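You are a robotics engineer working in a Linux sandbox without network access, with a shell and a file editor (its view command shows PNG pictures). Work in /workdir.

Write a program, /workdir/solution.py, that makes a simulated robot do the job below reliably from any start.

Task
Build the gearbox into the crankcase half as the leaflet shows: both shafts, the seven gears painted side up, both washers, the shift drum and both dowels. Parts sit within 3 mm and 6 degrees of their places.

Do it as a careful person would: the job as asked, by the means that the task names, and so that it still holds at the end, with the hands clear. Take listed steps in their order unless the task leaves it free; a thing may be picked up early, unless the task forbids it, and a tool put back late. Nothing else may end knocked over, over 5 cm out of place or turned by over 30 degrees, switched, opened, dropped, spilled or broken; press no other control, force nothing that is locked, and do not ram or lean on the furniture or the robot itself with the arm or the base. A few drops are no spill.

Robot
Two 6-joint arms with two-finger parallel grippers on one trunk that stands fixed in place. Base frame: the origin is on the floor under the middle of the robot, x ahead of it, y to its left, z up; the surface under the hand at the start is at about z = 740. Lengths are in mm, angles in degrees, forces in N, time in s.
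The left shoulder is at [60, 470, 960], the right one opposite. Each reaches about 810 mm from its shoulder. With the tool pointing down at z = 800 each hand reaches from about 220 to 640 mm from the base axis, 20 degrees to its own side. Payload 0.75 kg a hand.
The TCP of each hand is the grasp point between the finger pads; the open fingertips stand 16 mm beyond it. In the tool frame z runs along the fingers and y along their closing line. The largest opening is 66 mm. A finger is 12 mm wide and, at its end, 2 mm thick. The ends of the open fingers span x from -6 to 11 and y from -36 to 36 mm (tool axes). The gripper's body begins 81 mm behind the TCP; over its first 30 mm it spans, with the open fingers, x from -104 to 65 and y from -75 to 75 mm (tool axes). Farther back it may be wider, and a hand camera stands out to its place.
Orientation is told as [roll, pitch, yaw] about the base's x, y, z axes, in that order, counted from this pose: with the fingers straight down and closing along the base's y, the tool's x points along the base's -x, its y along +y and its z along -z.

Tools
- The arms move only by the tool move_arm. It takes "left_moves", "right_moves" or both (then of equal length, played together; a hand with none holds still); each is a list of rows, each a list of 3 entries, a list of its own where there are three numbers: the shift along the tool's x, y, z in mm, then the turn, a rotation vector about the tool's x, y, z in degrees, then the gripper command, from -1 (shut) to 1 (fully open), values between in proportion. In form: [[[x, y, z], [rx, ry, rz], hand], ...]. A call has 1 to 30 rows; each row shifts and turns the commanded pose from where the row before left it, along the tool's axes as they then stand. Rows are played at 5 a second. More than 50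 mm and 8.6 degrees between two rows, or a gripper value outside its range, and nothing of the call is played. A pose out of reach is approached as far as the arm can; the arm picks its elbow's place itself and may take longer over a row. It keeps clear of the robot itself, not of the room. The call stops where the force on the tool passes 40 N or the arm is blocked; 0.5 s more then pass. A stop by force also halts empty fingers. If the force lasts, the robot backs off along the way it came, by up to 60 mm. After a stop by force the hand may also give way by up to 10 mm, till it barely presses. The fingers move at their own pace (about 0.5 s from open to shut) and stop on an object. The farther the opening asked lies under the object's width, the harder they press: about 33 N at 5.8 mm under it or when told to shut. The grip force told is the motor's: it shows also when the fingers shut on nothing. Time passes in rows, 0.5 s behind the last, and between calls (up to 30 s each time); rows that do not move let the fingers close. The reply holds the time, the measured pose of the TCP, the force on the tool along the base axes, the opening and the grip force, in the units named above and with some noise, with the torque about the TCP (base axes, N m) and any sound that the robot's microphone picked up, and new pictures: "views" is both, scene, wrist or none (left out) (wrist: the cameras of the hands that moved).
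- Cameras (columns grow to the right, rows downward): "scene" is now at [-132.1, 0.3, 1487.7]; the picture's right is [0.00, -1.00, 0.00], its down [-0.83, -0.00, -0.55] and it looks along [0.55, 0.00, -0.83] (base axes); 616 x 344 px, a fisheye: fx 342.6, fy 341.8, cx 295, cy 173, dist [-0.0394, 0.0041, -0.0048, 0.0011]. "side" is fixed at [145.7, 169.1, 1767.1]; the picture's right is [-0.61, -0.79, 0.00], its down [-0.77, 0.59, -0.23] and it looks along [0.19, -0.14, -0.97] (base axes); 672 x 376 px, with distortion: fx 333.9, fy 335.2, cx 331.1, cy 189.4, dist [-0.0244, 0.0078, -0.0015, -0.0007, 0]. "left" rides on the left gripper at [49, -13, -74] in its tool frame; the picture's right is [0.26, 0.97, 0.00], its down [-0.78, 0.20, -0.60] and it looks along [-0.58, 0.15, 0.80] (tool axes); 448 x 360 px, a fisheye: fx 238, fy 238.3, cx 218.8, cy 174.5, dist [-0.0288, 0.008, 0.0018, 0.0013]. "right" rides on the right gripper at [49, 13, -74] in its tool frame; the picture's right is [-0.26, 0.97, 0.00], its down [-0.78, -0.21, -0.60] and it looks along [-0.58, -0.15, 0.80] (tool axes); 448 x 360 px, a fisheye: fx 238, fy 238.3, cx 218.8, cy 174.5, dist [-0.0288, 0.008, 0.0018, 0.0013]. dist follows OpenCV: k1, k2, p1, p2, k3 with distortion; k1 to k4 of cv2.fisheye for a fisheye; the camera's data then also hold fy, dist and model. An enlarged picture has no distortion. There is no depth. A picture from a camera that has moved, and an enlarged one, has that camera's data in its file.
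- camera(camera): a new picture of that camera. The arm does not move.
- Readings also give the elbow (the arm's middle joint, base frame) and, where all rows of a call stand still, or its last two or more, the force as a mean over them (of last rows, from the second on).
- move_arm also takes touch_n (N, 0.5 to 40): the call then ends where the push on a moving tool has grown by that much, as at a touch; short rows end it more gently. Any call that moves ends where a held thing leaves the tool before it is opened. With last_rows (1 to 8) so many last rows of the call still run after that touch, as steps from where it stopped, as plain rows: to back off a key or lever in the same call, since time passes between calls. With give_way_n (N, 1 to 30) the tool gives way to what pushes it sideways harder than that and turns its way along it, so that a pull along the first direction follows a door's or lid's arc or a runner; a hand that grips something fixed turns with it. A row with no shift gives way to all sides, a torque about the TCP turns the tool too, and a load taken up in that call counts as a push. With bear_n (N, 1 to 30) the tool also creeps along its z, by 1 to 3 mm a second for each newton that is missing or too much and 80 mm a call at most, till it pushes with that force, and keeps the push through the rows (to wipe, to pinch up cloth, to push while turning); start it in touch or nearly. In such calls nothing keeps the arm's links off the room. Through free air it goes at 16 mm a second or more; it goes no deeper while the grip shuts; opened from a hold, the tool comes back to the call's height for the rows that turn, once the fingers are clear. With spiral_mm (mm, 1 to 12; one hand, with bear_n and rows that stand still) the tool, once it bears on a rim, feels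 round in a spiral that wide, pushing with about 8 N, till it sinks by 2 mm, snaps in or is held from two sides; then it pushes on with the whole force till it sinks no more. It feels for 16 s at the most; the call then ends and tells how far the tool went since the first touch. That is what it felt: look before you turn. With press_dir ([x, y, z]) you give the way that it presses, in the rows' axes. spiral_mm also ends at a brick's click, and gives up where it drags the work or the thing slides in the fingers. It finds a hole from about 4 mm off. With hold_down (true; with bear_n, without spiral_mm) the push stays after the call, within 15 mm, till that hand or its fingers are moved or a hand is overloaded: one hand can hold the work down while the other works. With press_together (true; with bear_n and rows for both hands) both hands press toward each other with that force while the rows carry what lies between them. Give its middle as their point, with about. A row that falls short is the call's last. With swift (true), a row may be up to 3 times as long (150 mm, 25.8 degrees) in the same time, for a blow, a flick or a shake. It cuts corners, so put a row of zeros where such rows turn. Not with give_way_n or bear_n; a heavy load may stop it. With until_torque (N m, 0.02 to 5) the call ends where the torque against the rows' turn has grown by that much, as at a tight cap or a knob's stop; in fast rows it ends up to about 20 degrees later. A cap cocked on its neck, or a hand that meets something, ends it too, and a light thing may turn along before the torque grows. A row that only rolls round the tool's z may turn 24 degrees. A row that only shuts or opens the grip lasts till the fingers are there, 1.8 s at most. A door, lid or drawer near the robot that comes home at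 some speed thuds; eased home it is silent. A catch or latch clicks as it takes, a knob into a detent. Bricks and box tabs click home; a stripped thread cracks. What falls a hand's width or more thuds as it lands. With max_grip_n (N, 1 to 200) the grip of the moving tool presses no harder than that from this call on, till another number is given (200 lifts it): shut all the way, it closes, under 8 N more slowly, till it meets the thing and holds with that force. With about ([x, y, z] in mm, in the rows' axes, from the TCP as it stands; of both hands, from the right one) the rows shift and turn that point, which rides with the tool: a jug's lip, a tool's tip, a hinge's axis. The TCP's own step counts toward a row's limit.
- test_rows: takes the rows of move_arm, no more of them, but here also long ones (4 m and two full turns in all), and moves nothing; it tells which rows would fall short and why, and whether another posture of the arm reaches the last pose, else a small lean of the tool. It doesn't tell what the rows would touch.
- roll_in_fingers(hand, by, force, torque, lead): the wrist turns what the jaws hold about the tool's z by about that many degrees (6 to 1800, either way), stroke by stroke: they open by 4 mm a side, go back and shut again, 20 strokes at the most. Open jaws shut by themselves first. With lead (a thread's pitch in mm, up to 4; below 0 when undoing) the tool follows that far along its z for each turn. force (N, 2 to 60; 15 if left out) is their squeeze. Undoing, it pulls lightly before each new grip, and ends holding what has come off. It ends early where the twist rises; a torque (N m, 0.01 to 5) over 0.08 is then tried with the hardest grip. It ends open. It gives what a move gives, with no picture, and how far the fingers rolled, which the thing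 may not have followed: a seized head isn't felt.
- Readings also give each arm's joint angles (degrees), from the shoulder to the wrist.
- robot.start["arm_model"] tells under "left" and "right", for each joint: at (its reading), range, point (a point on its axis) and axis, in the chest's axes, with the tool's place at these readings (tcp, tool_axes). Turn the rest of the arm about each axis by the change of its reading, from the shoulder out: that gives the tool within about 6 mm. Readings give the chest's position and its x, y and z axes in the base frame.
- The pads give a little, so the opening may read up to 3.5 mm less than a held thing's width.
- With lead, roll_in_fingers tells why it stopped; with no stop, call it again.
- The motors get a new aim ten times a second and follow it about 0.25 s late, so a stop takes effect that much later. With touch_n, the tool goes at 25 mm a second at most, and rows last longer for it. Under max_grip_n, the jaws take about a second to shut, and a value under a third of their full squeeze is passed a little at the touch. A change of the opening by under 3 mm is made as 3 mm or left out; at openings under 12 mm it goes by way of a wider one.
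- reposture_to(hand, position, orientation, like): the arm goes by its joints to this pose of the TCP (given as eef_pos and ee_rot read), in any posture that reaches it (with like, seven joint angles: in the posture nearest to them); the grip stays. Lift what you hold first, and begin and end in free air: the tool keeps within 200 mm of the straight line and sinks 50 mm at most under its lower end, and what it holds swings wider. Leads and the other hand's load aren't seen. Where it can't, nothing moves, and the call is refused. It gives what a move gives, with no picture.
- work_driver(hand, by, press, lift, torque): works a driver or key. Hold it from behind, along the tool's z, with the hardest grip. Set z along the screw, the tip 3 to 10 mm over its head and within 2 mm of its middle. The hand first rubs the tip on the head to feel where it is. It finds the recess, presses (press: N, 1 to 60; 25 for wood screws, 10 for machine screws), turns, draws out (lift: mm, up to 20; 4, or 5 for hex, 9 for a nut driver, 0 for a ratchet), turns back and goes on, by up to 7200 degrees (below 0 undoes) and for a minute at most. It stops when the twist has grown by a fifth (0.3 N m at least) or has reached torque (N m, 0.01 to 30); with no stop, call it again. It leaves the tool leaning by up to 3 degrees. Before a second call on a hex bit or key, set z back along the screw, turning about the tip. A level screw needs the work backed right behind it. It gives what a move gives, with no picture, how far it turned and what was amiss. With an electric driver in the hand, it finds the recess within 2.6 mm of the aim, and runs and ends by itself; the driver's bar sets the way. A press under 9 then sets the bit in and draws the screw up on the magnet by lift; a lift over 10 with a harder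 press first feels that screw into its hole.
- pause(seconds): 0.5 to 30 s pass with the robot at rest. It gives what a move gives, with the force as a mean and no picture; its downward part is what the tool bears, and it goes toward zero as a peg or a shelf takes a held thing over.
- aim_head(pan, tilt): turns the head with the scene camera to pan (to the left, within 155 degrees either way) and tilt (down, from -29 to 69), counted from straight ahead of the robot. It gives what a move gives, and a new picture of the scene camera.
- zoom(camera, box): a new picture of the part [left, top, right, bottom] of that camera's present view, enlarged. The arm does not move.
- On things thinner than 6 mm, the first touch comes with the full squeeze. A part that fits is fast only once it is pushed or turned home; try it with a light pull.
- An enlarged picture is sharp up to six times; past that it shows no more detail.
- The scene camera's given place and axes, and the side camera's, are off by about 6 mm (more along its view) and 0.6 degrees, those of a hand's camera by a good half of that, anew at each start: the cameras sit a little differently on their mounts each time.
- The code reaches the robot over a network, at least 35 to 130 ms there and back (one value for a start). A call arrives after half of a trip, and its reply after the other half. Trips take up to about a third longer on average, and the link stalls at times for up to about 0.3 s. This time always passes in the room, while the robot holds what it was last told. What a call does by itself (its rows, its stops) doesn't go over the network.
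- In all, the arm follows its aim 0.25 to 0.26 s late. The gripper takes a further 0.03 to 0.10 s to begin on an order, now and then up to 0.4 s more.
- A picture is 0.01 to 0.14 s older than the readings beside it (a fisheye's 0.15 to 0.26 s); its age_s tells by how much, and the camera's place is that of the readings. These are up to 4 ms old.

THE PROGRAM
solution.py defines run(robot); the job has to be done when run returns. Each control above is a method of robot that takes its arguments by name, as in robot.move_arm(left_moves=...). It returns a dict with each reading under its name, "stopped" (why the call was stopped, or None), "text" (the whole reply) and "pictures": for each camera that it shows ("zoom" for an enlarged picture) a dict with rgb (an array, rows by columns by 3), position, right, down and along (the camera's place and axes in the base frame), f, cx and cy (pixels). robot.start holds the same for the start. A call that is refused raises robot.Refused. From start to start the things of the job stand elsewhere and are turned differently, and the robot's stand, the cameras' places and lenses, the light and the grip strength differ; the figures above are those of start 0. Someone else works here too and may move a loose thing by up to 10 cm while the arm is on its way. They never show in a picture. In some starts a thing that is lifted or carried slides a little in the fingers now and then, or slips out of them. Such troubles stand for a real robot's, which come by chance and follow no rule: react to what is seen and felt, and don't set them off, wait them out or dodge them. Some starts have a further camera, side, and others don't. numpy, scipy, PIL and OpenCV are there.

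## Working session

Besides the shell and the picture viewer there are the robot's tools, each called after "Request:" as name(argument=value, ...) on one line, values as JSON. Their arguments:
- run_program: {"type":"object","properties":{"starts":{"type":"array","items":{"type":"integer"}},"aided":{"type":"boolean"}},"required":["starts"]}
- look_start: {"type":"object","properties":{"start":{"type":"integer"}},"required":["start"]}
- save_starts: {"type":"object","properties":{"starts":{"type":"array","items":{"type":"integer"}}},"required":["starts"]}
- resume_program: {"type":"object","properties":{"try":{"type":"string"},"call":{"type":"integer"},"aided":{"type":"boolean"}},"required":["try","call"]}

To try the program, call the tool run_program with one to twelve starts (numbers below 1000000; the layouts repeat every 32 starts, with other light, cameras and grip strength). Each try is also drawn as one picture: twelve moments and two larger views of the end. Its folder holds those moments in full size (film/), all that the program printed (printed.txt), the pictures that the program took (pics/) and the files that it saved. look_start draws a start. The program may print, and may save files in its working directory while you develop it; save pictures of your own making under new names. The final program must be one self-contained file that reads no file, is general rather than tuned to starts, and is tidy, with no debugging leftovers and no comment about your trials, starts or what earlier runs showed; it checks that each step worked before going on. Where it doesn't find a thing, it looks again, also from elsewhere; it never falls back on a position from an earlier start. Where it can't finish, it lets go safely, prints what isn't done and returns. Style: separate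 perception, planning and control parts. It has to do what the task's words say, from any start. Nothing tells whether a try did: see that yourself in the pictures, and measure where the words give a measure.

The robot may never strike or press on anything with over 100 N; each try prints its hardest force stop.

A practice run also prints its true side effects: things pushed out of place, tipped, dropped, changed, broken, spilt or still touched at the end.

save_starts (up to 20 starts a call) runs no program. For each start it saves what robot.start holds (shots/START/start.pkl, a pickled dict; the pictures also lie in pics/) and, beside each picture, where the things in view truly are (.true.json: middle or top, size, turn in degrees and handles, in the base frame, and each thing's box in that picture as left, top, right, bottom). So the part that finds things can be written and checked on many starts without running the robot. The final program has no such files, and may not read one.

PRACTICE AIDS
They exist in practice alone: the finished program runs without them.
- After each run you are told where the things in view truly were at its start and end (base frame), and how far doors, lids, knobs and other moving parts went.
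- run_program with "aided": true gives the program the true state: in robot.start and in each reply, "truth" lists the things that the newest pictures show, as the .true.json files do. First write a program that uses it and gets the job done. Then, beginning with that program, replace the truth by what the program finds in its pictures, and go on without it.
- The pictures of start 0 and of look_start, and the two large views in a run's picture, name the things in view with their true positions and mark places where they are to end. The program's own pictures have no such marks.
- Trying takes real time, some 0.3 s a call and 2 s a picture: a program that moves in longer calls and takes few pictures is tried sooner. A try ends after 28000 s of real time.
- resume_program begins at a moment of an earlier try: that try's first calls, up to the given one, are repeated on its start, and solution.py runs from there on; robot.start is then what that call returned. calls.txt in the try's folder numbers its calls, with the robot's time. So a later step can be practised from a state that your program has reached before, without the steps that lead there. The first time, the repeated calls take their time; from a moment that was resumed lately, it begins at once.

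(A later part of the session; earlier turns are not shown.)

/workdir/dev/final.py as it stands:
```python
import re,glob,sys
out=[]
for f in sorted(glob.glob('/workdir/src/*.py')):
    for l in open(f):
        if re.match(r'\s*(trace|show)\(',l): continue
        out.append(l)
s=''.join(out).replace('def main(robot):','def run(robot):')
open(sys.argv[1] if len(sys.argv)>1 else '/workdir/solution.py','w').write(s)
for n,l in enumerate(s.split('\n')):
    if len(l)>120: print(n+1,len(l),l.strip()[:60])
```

Request:
run_program(starts=[219,228,101,103,105,106], aided=true)

```text
start 219: the program ran to its end; ended at 1748 s after 787 calls; force stops 0; side effects: none; picture: runs/032_start219/film.png
truly, at the start (base frame, mm): main shaft middle [500.0, -105.0, 803.0], turned 90.0 degrees; countershaft middle [450.0, -155.0, 795.0], turned 90.0 degrees; red marked gear middle [451.0, 357.0, 748.0], turned -155.0 degrees; yellow marked gear middle [529.0, 265.0, 748.0], turned 12.0 degrees; green marked gear middle [255.0, 54.0, 748.0], turned 121.0 degrees; blue marked gear middle [363.0, 330.0, 748.0], turned 67.0 degrees; white marked gear middle [280.0, 290.0, 748.0], turned -135.0 degrees; orange marked gear middle [282.0, 222.0, 748.0], turned -123.0 degrees; purple marked gear middle [355.0, 263.0, 748.0], turned -51.0 degrees; thrust washer middle [256.0, -50.0, 741.0], turned 105.0 degrees; case dowel middle [274.0, 134.0, 750.0], turned -50.0 degrees; thrust washer middle [266.0, -143.0, 746.0], turned 85.0 degrees; case dowel middle [371.0, -205.0, 750.0], turned -159.0 degrees; shift drum middle [297.0, -225.0, 785.0], turned 118.0 degrees; red bullet plug middle [252.0, -286.0, 746.0], turned 0.0 degrees; yellow bullet plug middle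 [324.0, -286.0, 746.0], turned 0.0 degrees
truly, at the end (base frame, mm): main shaft middle [415.0, 84.0, 825.0], turned 31.0 degrees; countershaft middle [415.0, 45.0, 817.0], turned 114.0 degrees; red marked gear middle [415.0, 45.0, 792.0], turned -65.0 degrees; yellow marked gear middle [415.0, 45.0, 807.0], turned -68.0 degrees; green marked gear middle [415.0, 45.0, 823.0], turned 6.0 degrees; blue marked gear middle [415.0, 45.0, 838.0], turned 57.0 degrees; white marked gear middle [414.0, 84.0, 807.0], turned 178.0 degrees; orange marked gear middle [415.0, 84.0, 823.0], turned 160.0 degrees; purple marked gear middle [415.0, 84.0, 838.0], turned -51.0 degrees; thrust washer middle [415.0, 45.0, 846.0], turned 0.0 degrees; case dowel middle [274.0, 134.0, 750.0], turned -50.0 degrees; thrust washer middle [411.0, 85.0, 878.0], turned 54.0 degrees; case dowel middle [371.0, -205.0, 750.0], turned -159.0 degrees; shift drum middle [297.0, -225.0, 785.0], turned 118.0 degrees; white bullet plug middle [288.0, -316.0, 746.0], turned 0.0 degrees; green bullet plug middle [360.0, -336.0, 746.0], turned 0.0 degrees
orange gear: it left the fingers
main shaft's washer: it is not where it was seen
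main shaft's washer: it is not where it was seen
main shaft's washer: there is no way to take it
main shaft's washer: there is no way to take it
main shaft's washer: there is no way to take it
main shaft's washer: it is nowhere to be seen
RESULT 0 False calls 490+297 from [ -3.   0. 908.] lay [([-4.0, 1.0, 878.0], 66)] end [([0.0, -39.0, 846.0], 0), ([-4.0, 1.0, 878.0], 66)]
calls 788 real 2259 cpu 787 MB 548

start 228: the program ran to its end; ended at 1670 s after 1073 calls; force stops 0; side effects: none; picture: runs/032_start228/film.png
truly, at the start (base frame, mm): main shaft middle [550.0, -255.0, 803.0], turned 90.0 degrees; countershaft middle [500.0, -305.0, 795.0], turned 90.0 degrees; red marked gear middle [540.0, 184.0, 748.0], turned 92.0 degrees; yellow marked gear middle [443.0, 181.0, 748.0], turned -5.0 degrees; green marked gear middle [453.0, 110.0, 748.0], turned -7.0 degrees; blue marked gear middle [372.0, 179.0, 748.0], turned 22.0 degrees; white marked gear middle [342.0, -27.0, 748.0], turned 21.0 degrees; orange marked gear middle [285.0, 190.0, 748.0], turned 95.0 degrees; purple marked gear middle [278.0, -4.0, 748.0], turned 115.0 degrees; thrust washer middle [321.0, -142.0, 741.0], turned 110.0 degrees; case dowel middle [398.0, 114.0, 750.0], turned 20.0 degrees; thrust washer middle [308.0, -342.0, 741.0], turned 100.0 degrees; shift drum middle [396.0, -245.0, 767.0], turned 0.0 degrees; yellow bullet plug middle [374.0, -436.0, 746.0], turned 0.0 degrees; red bullet plug middle [302.0, -436.0, 746.0], turned 0.0 degrees; white bullet plug middle [338.0, -466.0, 746.0], turned 0.0 degrees
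truly, at the end (base frame, mm): main shaft middle [465.0, -66.0, 825.0], turned 106.0 degrees; countershaft middle [465.0, -105.0, 817.0], turned 154.0 degrees; red marked gear middle [465.0, -105.0, 792.0], turned 122.0 degrees; yellow marked gear middle [465.0, -105.0, 808.0], turned 9.0 degrees; green marked gear middle [465.0, -105.0, 823.0], turned -25.0 degrees; blue marked gear middle [465.0, -105.0, 838.0], turned 2.0 degrees; white marked gear middle [464.0, -66.0, 807.0], turned 100.0 degrees; orange marked gear middle [464.0, -66.0, 822.0], turned -85.0 degrees; purple marked gear middle [465.0, -65.0, 837.0], turned 50.0 degrees; thrust washer middle [464.0, -65.0, 846.0], turned -150.0 degrees; case dowel middle [398.0, 114.0, 750.0], turned 20.0 degrees; thrust washer middle [465.0, -105.0, 846.0], turned -142.0 degrees; case dowel middle [557.0, -338.0, 750.0], turned -97.0 degrees; shift drum middle [396.0, -245.0, 767.0], turned 0.0 degrees; white bullet plug middle [338.0, -466.0, 746.0], turned 0.0 degrees; red bullet plug middle [302.0, -436.0, 746.0], turned 0.0 degrees
blue gear: it is not where it was seen
RESULT 0 True calls 629+11 from None lay [([0.0, 0.0, 846.0], 0)] end [([0.0, 0.0, 846.0], 0), ([0.0, -38.0, 846.0], 0)]
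RESULT 1 True calls 662+36 from [-49. -75. 824.] lay [([-51.0, -75.0, 781.0], 0)] end [([0.0, 0.0, 846.0], 0), ([0.0, -38.0, 846.0], 0)]
main shaft's washer: the fingers did not close on it
RESULT 2 True calls 725+87 from [ -7.  -6. 908.] lay [([-36.0, -18.0, 781.0], 0)] end [([0.0, 0.0, 846.0], 0), ([0.0, -38.0, 846.0], 0)]
RESULT 3 True calls 826+5 from None lay [([0.0, 0.0, 846.0], 0)] end [([0.0, 0.0, 846.0], 0), ([0.0, -39.0, 846.0], 0)]
RESULT 4 True calls 843+5 from None lay [([-1.0, -39.0, 846.0], 0)] end [([0.0, 0.0, 846.0], 0), ([-1.0, -39.0, 846.0], 0)]
RESULT 5 True calls 869+35 from [ -53. -124.  824.] lay [([-13.0, -144.0, 741.0], 180)] end [([0.0, 0.0, 846.0], 0), ([-1.0, -39.0, 846.0], 180)]
RESULT 6 True calls 925+39 from [-56. -61. 877.] lay [([-38.0, -60.0, 781.0], 0)] end [([-1.0, 1.0, 846.0], 0), ([0.0, -39.0, 846.0], 0)]
RESULT 7 True calls 980+5 from None lay [([0.0, -39.0, 846.0], 0)] end [([-1.0, 1.0, 846.0], 0), ([0.0, -39.0, 846.0], 0)]
RESULT 8 True calls 1006+67 from [ -4. -44. 908.] lay [([-45.0, -91.0, 781.0], 180)] end [([-1.0, 1.0, 846.0], 0), ([0.0, -39.0, 846.0], 180)]
calls 1074 real 1719 cpu 420 MB 279

start 101: the program ran to its end; ended at 2166 s after 1134 calls; force stops 0; side effects: gb washer on the floor; picture: runs/032_start101/film.png
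truly, at the start (base frame, mm): main shaft middle [550.0, -155.0, 803.0], turned 90.0 degrees; countershaft middle [500.0, -205.0, 795.0], turned 90.0 degrees; red marked gear middle [583.0, 231.0, 748.0], turned 89.0 degrees; yellow marked gear middle [395.0, 247.0, 748.0], turned 119.0 degrees; green marked gear middle [495.0, 239.0, 748.0], turned 138.0 degrees; blue marked gear middle [592.0, 98.0, 748.0], turned 97.0 degrees; white marked gear middle [318.0, -89.0, 748.0], turned -100.0 degrees; orange marked gear middle [310.0, 160.0, 748.0], turned -169.0 degrees; purple marked gear middle [307.0, -22.0, 748.0], turned -66.0 degrees; thrust washer middle [336.0, -148.0, 748.0], turned 88.0 degrees; case dowel middle [291.0, 46.0, 750.0], turned -68.0 degrees; thrust washer middle [314.0, -219.0, 741.0], turned 82.0 degrees; case dowel middle [295.0, 117.0, 750.0], turned -101.0 degrees; shift drum middle [367.0, -274.0, 785.0], turned 7.0 degrees; yellow bullet plug middle [374.0, -336.0, 746.0], turned 0.0 degrees; red bullet plug middle [302.0, -336.0, 746.0], turned 0.0 degrees
truly, at the end (base frame, mm): main shaft middle [465.0, 34.0, 825.0], turned 167.0 degrees; countershaft middle [465.0, -5.0, 817.0], turned 132.0 degrees; red marked gear middle [465.0, -5.0, 792.0], turned 54.0 degrees; yellow marked gear middle [465.0, -5.0, 807.0], turned 60.0 degrees; green marked gear middle [465.0, -5.0, 823.0], turned 99.0 degrees; blue marked gear middle [465.0, -5.0, 838.0], turned 25.0 degrees; white marked gear middle [465.0, 35.0, 807.0], turned -95.0 degrees; orange marked gear middle [465.0, 34.0, 823.0], turned -165.0 degrees; purple marked gear middle [466.0, 34.0, 838.0], turned -93.0 degrees; thrust washer middle [163.0, 64.0, 38.0], turned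 40.0 degrees; case dowel middle [291.0, 46.0, 750.0], turned -67.0 degrees; thrust washer middle [465.0, -5.0, 846.0], turned -55.0 degrees; case dowel middle [295.0, 117.0, 750.0], turned -101.0 degrees; shift drum middle [367.0, -274.0, 785.0], turned 7.0 degrees; white bullet plug middle [338.0, -366.0, 746.0], turned 0.0 degrees; red bullet plug middle [302.0, -336.0, 746.0], turned 0.0 degrees
red gear: it is not where it was seen
RESULT 0 True calls 446+11 from None lay [([0.0, -39.0, 846.0], 0)] end [([0.0, 1.0, 846.0], 0), ([0.0, -39.0, 846.0], 0)]
RESULT 1 True calls 487+63 from [-52.  62. 835.] lay [([-43.0, 48.0, 781.0], 180)] end [([-1.0, 0.0, 846.0], 180), ([0.0, -39.0, 846.0], 0)]
RESULT 2 True calls 568+5 from None lay [([0.0, -39.0, 846.0], 0)] end [([-1.0, 0.0, 846.0], 180), ([0.0, -39.0, 846.0], 0)]
RESULT 3 True calls 591+40 from [-32.   3. 892.] lay [([-37.0, 2.0, 781.0], 0)] end [([-1.0, 0.0, 846.0], 180), ([0.0, -39.0, 846.0], 0)]
main shaft's washer: it cannot be taken as planned
main shaft's washer: it cannot be taken as planned
RESULT 4 True calls 651+59 from [-22. -40. 907.] lay [([-28.0, 7.0, 782.0], 5)] end [([0.0, 0.0, 846.0], 0), ([0.0, -39.0, 846.0], 0)]
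countershaft's washer: it cannot be taken as planned
RESULT 5 True calls 732+62 from [-48. -99. 845.] lay [([-25.0, -69.0, 781.0], 180)] end [([0.0, 0.0, 846.0], 0), ([0.0, -39.0, 846.0], 180)]
RESULT 6 True calls 819+50 from [-30. -58. 867.] lay [([-39.0, -54.0, 781.0], 180)] end [([0.0, 0.0, 846.0], 180), ([0.0, -39.0, 846.0], 180)]
RESULT 7 True calls 894+42 from [-95. -38. 824.] lay [([-113.0, -29.0, 741.0], 0)] end [([1.0, 0.0, 846.0], 0), ([0.0, -39.0, 846.0], 180)]
main shaft's washer: it is nowhere to be seen
main shaft's washer: it is nowhere to be seen
RESULT 8 False calls 959+175 from [ -6.  -1. 908.] lay [([-302.0, 30.0, 38.0], 53)] end [([-302.0, 30.0, 38.0], 85), ([0.0, -39.0, 846.0], 180)]
calls 1135 real 2385 cpu 702 MB 575

start 103: the program ran to its end; ended at 1775 s after 1017 calls; force stops 0; side effects: none; picture: runs/032_start103/film.png
truly, at the start (base frame, mm): main shaft middle [550.0, -155.0, 803.0], turned 90.0 degrees; countershaft middle [500.0, -205.0, 795.0], turned 90.0 degrees; red marked gear middle [573.0, 218.0, 748.0], turned 78.0 degrees; yellow marked gear middle [417.0, 268.0, 748.0], turned -125.0 degrees; green marked gear middle [299.0, 194.0, 748.0], turned 47.0 degrees; blue marked gear middle [332.0, 276.0, 748.0], turned 49.0 degrees; white marked gear middle [304.0, 129.0, 748.0], turned 94.0 degrees; orange marked gear middle [537.0, 314.0, 748.0], turned -60.0 degrees; purple marked gear middle [309.0, 67.0, 748.0], turned -23.0 degrees; thrust washer middle [305.0, -151.0, 745.0], turned 98.0 degrees; case dowel middle [291.0, -46.0, 750.0], turned -55.0 degrees; thrust washer middle [334.0, -219.0, 741.0], turned 66.0 degrees; case dowel middle [350.0, -51.0, 750.0], turned -86.0 degrees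; shift drum middle [294.0, -91.0, 785.0], turned -78.0 degrees; red bullet plug middle [302.0, -336.0, 746.0], turned 0.0 degrees; yellow bullet plug middle [374.0, -336.0, 746.0], turned 0.0 degrees
truly, at the end (base frame, mm): main shaft middle [465.0, 34.0, 825.0], turned 167.0 degrees; countershaft middle [465.0, -4.0, 817.0], turned 125.0 degrees; red marked gear middle [465.0, -5.0, 792.0], turned 87.0 degrees; yellow marked gear middle [465.0, -5.0, 808.0], turned 10.0 degrees; green marked gear middle [465.0, -4.0, 823.0], turned -144.0 degrees; blue marked gear middle [465.0, -4.0, 838.0], turned -177.0 degrees; white marked gear middle [465.0, 34.0, 807.0], turned 106.0 degrees; orange marked gear middle [465.0, 35.0, 822.0], turned -114.0 degrees; purple marked gear middle [465.0, 34.0, 837.0], turned -39.0 degrees; thrust washer middle [465.0, -5.0, 846.0], turned 72.0 degrees; case dowel middle [291.0, -46.0, 750.0], turned -55.0 degrees; thrust washer middle [465.0, 34.0, 846.0], turned 55.0 degrees; case dowel middle [350.0, -51.0, 750.0], turned -86.0 degrees; shift drum middle [294.0, -91.0, 785.0], turned -78.0 degrees; white bullet plug middle [338.0, -366.0, 746.0], turned 0.0 degrees; red bullet plug middle [302.0, -336.0, 746.0], turned 0.0 degrees
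main shaft's washer: it is not where it was seen
RESULT 0 True calls 492+52 from [-11. -16. 908.] lay [([-10.0, -95.0, 781.0], 0)] end [([0.0, -39.0, 846.0], 0), ([0.0, 0.0, 846.0], 0)]
RESULT 1 True calls 568+64 from [ -9. -52. 908.] lay [([-138.0, -203.0, 741.0], 180)] end [([-1.0, -39.0, 846.0], 180), ([0.0, 0.0, 846.0], 0)]
RESULT 2 True calls 653+38 from [ -74. -110.  824.] lay [([-143.0, -101.0, 741.0], 180)] end [([0.0, -38.0, 846.0], 180), ([0.0, 0.0, 846.0], 0)]
RESULT 3 True calls 717+58 from [ -7. -13. 908.] lay [([-15.0, -95.0, 781.0], 0)] end [([0.0, -38.0, 846.0], 180), ([0.0, 0.0, 846.0], 0)]
RESULT 4 True calls 790+5 from None lay [([0.0, 0.0, 846.0], 0)] end [([0.0, -38.0, 846.0], 180), ([0.0, 0.0, 846.0], 0)]
RESULT 5 True calls 808+87 from None lay [([0.0, 0.0, 846.0], 0)] end [([0.0, -38.0, 846.0], 180), ([0.0, 0.0, 846.0], 0)]
RESULT 6 True calls 918+38 from [-24. -54. 908.] lay [([-12.0, -87.0, 781.0], 0)] end [([0.0, -38.0, 846.0], 0), ([0.0, 0.0, 846.0], 0)]
RESULT 7 True calls 976+40 from [-86. -29. 824.] lay [([-114.0, -11.0, 741.0], 180)] end [([0.0, -39.0, 846.0], 180), ([0.0, 0.0, 846.0], 0)]
calls 1018 real 1965 cpu 517 MB 577

start 105: the program ran to its end; ended at 1426 s after 948 calls; force stops 0; side effects: none; picture: runs/032_start105/film.png
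truly, at the start (base frame, mm): main shaft middle [550.0, -155.0, 803.0], turned 90.0 degrees; countershaft middle [500.0, -205.0, 795.0], turned 90.0 degrees; red marked gear middle [545.0, 228.0, 748.0], turned 86.0 degrees; yellow marked gear middle [422.0, 313.0, 748.0], turned 119.0 degrees; green marked gear middle [458.0, 210.0, 748.0], turned -144.0 degrees; blue marked gear middle [314.0, 160.0, 748.0], turned -17.0 degrees; white marked gear middle [300.0, -72.0, 748.0], turned -82.0 degrees; orange marked gear middle [328.0, 235.0, 748.0], turned -138.0 degrees; purple marked gear middle [321.0, 22.0, 748.0], turned -102.0 degrees; thrust washer middle [310.0, -132.0, 741.0], turned 93.0 degrees; case dowel middle [621.0, -220.0, 750.0], turned -173.0 degrees; thrust washer middle [310.0, -186.0, 745.0], turned 97.0 degrees; case dowel middle [586.0, -101.0, 750.0], turned 96.0 degrees; shift drum middle [391.0, -264.0, 785.0], turned -176.0 degrees; yellow bullet plug middle [374.0, -336.0, 746.0], turned 0.0 degrees; red bullet plug middle [302.0, -336.0, 746.0], turned 0.0 degrees
truly, at the end (base frame, mm): main shaft middle [465.0, 34.0, 825.0], turned 172.0 degrees; countershaft middle [465.0, -5.0, 817.0], turned 134.0 degrees; red marked gear middle [464.0, -4.0, 792.0], turned 81.0 degrees; yellow marked gear middle [465.0, -4.0, 808.0], turned 43.0 degrees; green marked gear middle [465.0, -4.0, 823.0], turned -145.0 degrees; blue marked gear middle [465.0, -5.0, 838.0], turned -98.0 degrees; white marked gear middle [465.0, 34.0, 807.0], turned -83.0 degrees; orange marked gear middle [465.0, 34.0, 822.0], turned 148.0 degrees; purple marked gear middle [465.0, 35.0, 837.0], turned -128.0 degrees; thrust washer middle [465.0, -4.0, 846.0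], turned 44.0 degrees; case dowel middle [621.0, -220.0, 750.0], turned -173.0 degrees; thrust washer middle [465.0, 34.0, 846.0], turned -106.0 degrees; case dowel middle [586.0, -101.0, 750.0], turned 96.0 degrees; shift drum middle [391.0, -264.0, 785.0], turned -176.0 degrees; white bullet plug middle [338.0, -366.0, 746.0], turned 0.0 degrees; red bullet plug middle [302.0, -336.0, 746.0], turned 0.0 degrees
orange gear: it left the fingers
main shaft's washer: it left the fingers
RESULT 0 True calls 463+93 from [-48. -64. 838.] lay [([-47.0, -66.0, 781.0], 0)] end [([0.0, -39.0, 846.0], 0), ([0.0, 0.0, 846.0], 180)]
RESULT 1 True calls 579+37 from [-27. -77. 905.] lay [([-27.0, -77.0, 781.0], 0)] end [([0.0, -38.0, 846.0], 0), ([0.0, 0.0, 846.0], 180)]
RESULT 2 True calls 640+40 from [-25.   1. 908.] lay [([-44.0, 0.0, 781.0], 180)] end [([0.0, -38.0, 846.0], 0), ([0.0, 0.0, 846.0], 180)]
RESULT 3 True calls 696+5 from None lay [([0.0, -38.0, 846.0], 0)] end [([0.0, -38.0, 846.0], 0), ([0.0, 0.0, 846.0], 180)]
RESULT 4 True calls 715+5 from None lay [([0.0, -38.0, 846.0], 0)] end [([0.0, -38.0, 846.0], 0), ([0.0, 0.0, 846.0], 180)]
RESULT 5 True calls 747+5 from [ -2.   1. 908.] lay [([0.0, 1.0, 846.0], 180)] end [([0.0, -38.0, 846.0], 0), ([0.0, 1.0, 846.0], 180)]
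main shaft's washer: it left the fingers
RESULT 6 True calls 773+119 from [-49. -57. 848.] lay [([-49.0, -57.0, 781.0], 180)] end [([0.0, -38.0, 846.0], 0), ([0.0, 0.0, 846.0], 180)]
RESULT 7 True calls 909+11 from None lay [([0.0, -39.0, 846.0], 0)] end [([0.0, -39.0, 846.0], 0), ([0.0, 0.0, 846.0], 180)]
RESULT 8 True calls 943+5 from [ -0. -39. 908.] lay [([0.0, -38.0, 846.0], 0)] end [([0.0, -38.0, 846.0], 0), ([0.0, 0.0, 846.0], 180)]
calls 949 real 1332 cpu 275 MB 288

start 106: the program ran to its end; ended at 1944 s after 977 calls; force stops 0; side effects: none; picture: runs/032_start106/film.png
truly, at the start (base frame, mm): main shaft middle [550.0, -255.0, 803.0], turned 90.0 degrees; countershaft middle [500.0, -305.0, 795.0], turned 90.0 degrees; red marked gear middle [594.0, 156.0, 748.0], turned 83.0 degrees; yellow marked gear middle [334.0, 90.0, 748.0], turned 137.0 degrees; green marked gear middle [306.0, -94.0, 748.0], turned 31.0 degrees; blue marked gear middle [505.0, 127.0, 748.0], turned -78.0 degrees; white marked gear middle [416.0, 184.0, 748.0], turned -180.0 degrees; orange marked gear middle [572.0, 55.0, 748.0], turned -125.0 degrees; purple marked gear middle [277.0, -226.0, 748.0], turned -73.0 degrees; thrust washer middle [337.0, -209.0, 741.0], turned 98.0 degrees; case dowel middle [295.0, -311.0, 750.0], turned 105.0 degrees; thrust washer middle [332.0, -300.0, 748.0], turned 90.0 degrees; case dowel middle [586.0, -125.0, 750.0], turned 141.0 degrees; shift drum middle [367.0, -362.0, 785.0], turned -67.0 degrees; yellow bullet plug middle [374.0, -436.0, 746.0], turned 0.0 degrees; red bullet plug middle [302.0, -436.0, 746.0], turned 0.0 degrees
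truly, at the end (base frame, mm): main shaft middle [465.0, -66.0, 825.0], turned 111.0 degrees; countershaft middle [465.0, -105.0, 817.0], turned 148.0 degrees; red marked gear middle [465.0, -105.0, 792.0], turned 123.0 degrees; yellow marked gear middle [465.0, -104.0, 808.0], turned 136.0 degrees; green marked gear middle [465.0, -105.0, 823.0], turned 66.0 degrees; blue marked gear middle [465.0, -105.0, 838.0], turned -51.0 degrees; white marked gear middle [465.0, -66.0, 807.0], turned -80.0 degrees; orange marked gear middle [465.0, -66.0, 822.0], turned -36.0 degrees; purple marked gear middle [465.0, -67.0, 837.0], turned -13.0 degrees; thrust washer middle [465.0, -105.0, 846.0], turned 60.0 degrees; case dowel middle [295.0, -311.0, 750.0], turned 105.0 degrees; thrust washer middle [439.0, -67.0, 782.0], turned -117.0 degrees; case dowel middle [586.0, -125.0, 750.0], turned 141.0 degrees; shift drum middle [367.0, -362.0, 785.0], turned -67.0 degrees; white bullet plug middle [338.0, -466.0, 746.0], turned 0.0 degrees; red bullet plug middle [302.0, -436.0, 746.0], turned 0.0 degrees
RESULT 0 True calls 502+43 from [-15.  -8. 908.] lay [([-41.0, 2.0, 781.0], 180)] end [([0.0, -38.0, 846.0], 0), ([0.0, 0.0, 846.0], 180)]
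RESULT 1 True calls 558+5 from None lay [([0.0, -39.0, 846.0], 0)] end [([0.0, -39.0, 846.0], 0), ([0.0, 0.0, 846.0], 180)]
RESULT 2 True calls 578+5 from None lay [([0.0, 0.0, 846.0], 180)] end [([0.0, -39.0, 846.0], 0), ([0.0, 0.0, 846.0], 180)]
RESULT 3 True calls 605+38 from [-14. -36. 908.] lay [([-38.0, -8.0, 781.0], 180)] end [([-1.0, -39.0, 846.0], 180), ([0.0, 0.0, 846.0], 180)]
RESULT 4 True calls 656+11 from None lay [([0.0, -39.0, 846.0], 180)] end [([0.0, -39.0, 846.0], 180), ([0.0, 0.0, 846.0], 180)]
RESULT 5 True calls 680+6 from None lay [([0.0, 0.0, 846.0], 180)] end [([0.0, -39.0, 846.0], 180), ([0.0, 0.0, 846.0], 180)]
main shaft's washer: it cannot be taken as planned
main shaft's washer: there is no way to take it
main shaft's washer: it is not where it was seen
main shaft's washer: it cannot be taken as planned
main shaft's washer: there is no way to take it
main shaft's washer: it is nowhere to be seen
RESULT 6 False calls 707+270 from [-28.  -5. 908.] lay [([-26.0, -1.0, 782.0], 175)] end [([0.0, -39.0, 846.0], 180), ([-26.0, -1.0, 782.0], 175)]
calls 978 real 2273 cpu 698 MB 560
```

```bash
cd /workdir && wc -l src/*.py && ls dev && python3 dev/final.py && python3 dev/unused.py && wc -l solution.py
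```

```text
    18 src/00_head.py
   164 src/10_geometry.py
    88 src/20_models.py
   374 src/22_parts.py
   105 src/24_bench.py
   333 src/30_perception.py
    86 src/32_partfit.py
   323 src/34_finder.py
   416 src/40_planning.py
   239 src/50_control.py
   535 src/60_job.py
  2681 total
ba.py
base.py
boot.pkl
calls.py
ch1.py
d1.py
d2.py
d3.py
d4.py
d5.py
dd.py
drop1.py
drop2.py
drop3.py
e1.py
e2.py
e3.py
ent.py
ent2.py
ent3.py
ent4.py
ent5.py
ent6.py
exp1.py
exp10.py
exp11.py
exp2.py
exp3.py
exp4.py
exp5.py
exp5b.py
exp6.py
exp7.py
exp8.py
exp9.py
f1.py
f10.py
f2.py
f3.py
f4.py
f5.py
f6.py
f7.py
f8.py
f9.py
falls.py
fd.py
final.py
fits.py
g1.py
g2.py
h1.py
h10.py
h11.py
h12.py
h13.py
h2.py
h3.py
h4.py
h5.py
h6.py
h7.py
h8.py
h9.py
held.pkl
j1.py
j10.py
j2.py
j3.py
j4.py
j5.py
j6.py
j7.py
j8.py
j9.py
kin.py
layouts.py
leaf.pkl
leaf.py
lean.pkl
m1.py
map.py
mk.sh
mont.py
mt.py
off.py
p1.py
p10.py
p2.py
p3.py
p4.py
p5.py
p6.py
p7.py
p8.py
p9.py
pics.py
q1.py
q2.py
q3.py
q4.py
q5.py
rec.py
replay.py
resume.py
rows.py
s1.py
s2.py
slips.py
st.py
st2.py
st3.py
st4.py
steps.pkl
sub.py
t.sh
t1.py
t10.py
t11.py
t12.py
t13.py
t14.py
t2.py
t3.py
t4.py
t5.py
t6.py
t7.py
t8.py
t9.py
truths.py
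unused.py
vis0.py
w1.py
w2.py
w3.py
w4.py
w5.py
w6.py
w7.py
xbase.py
unused def run
2655 solution.py
```

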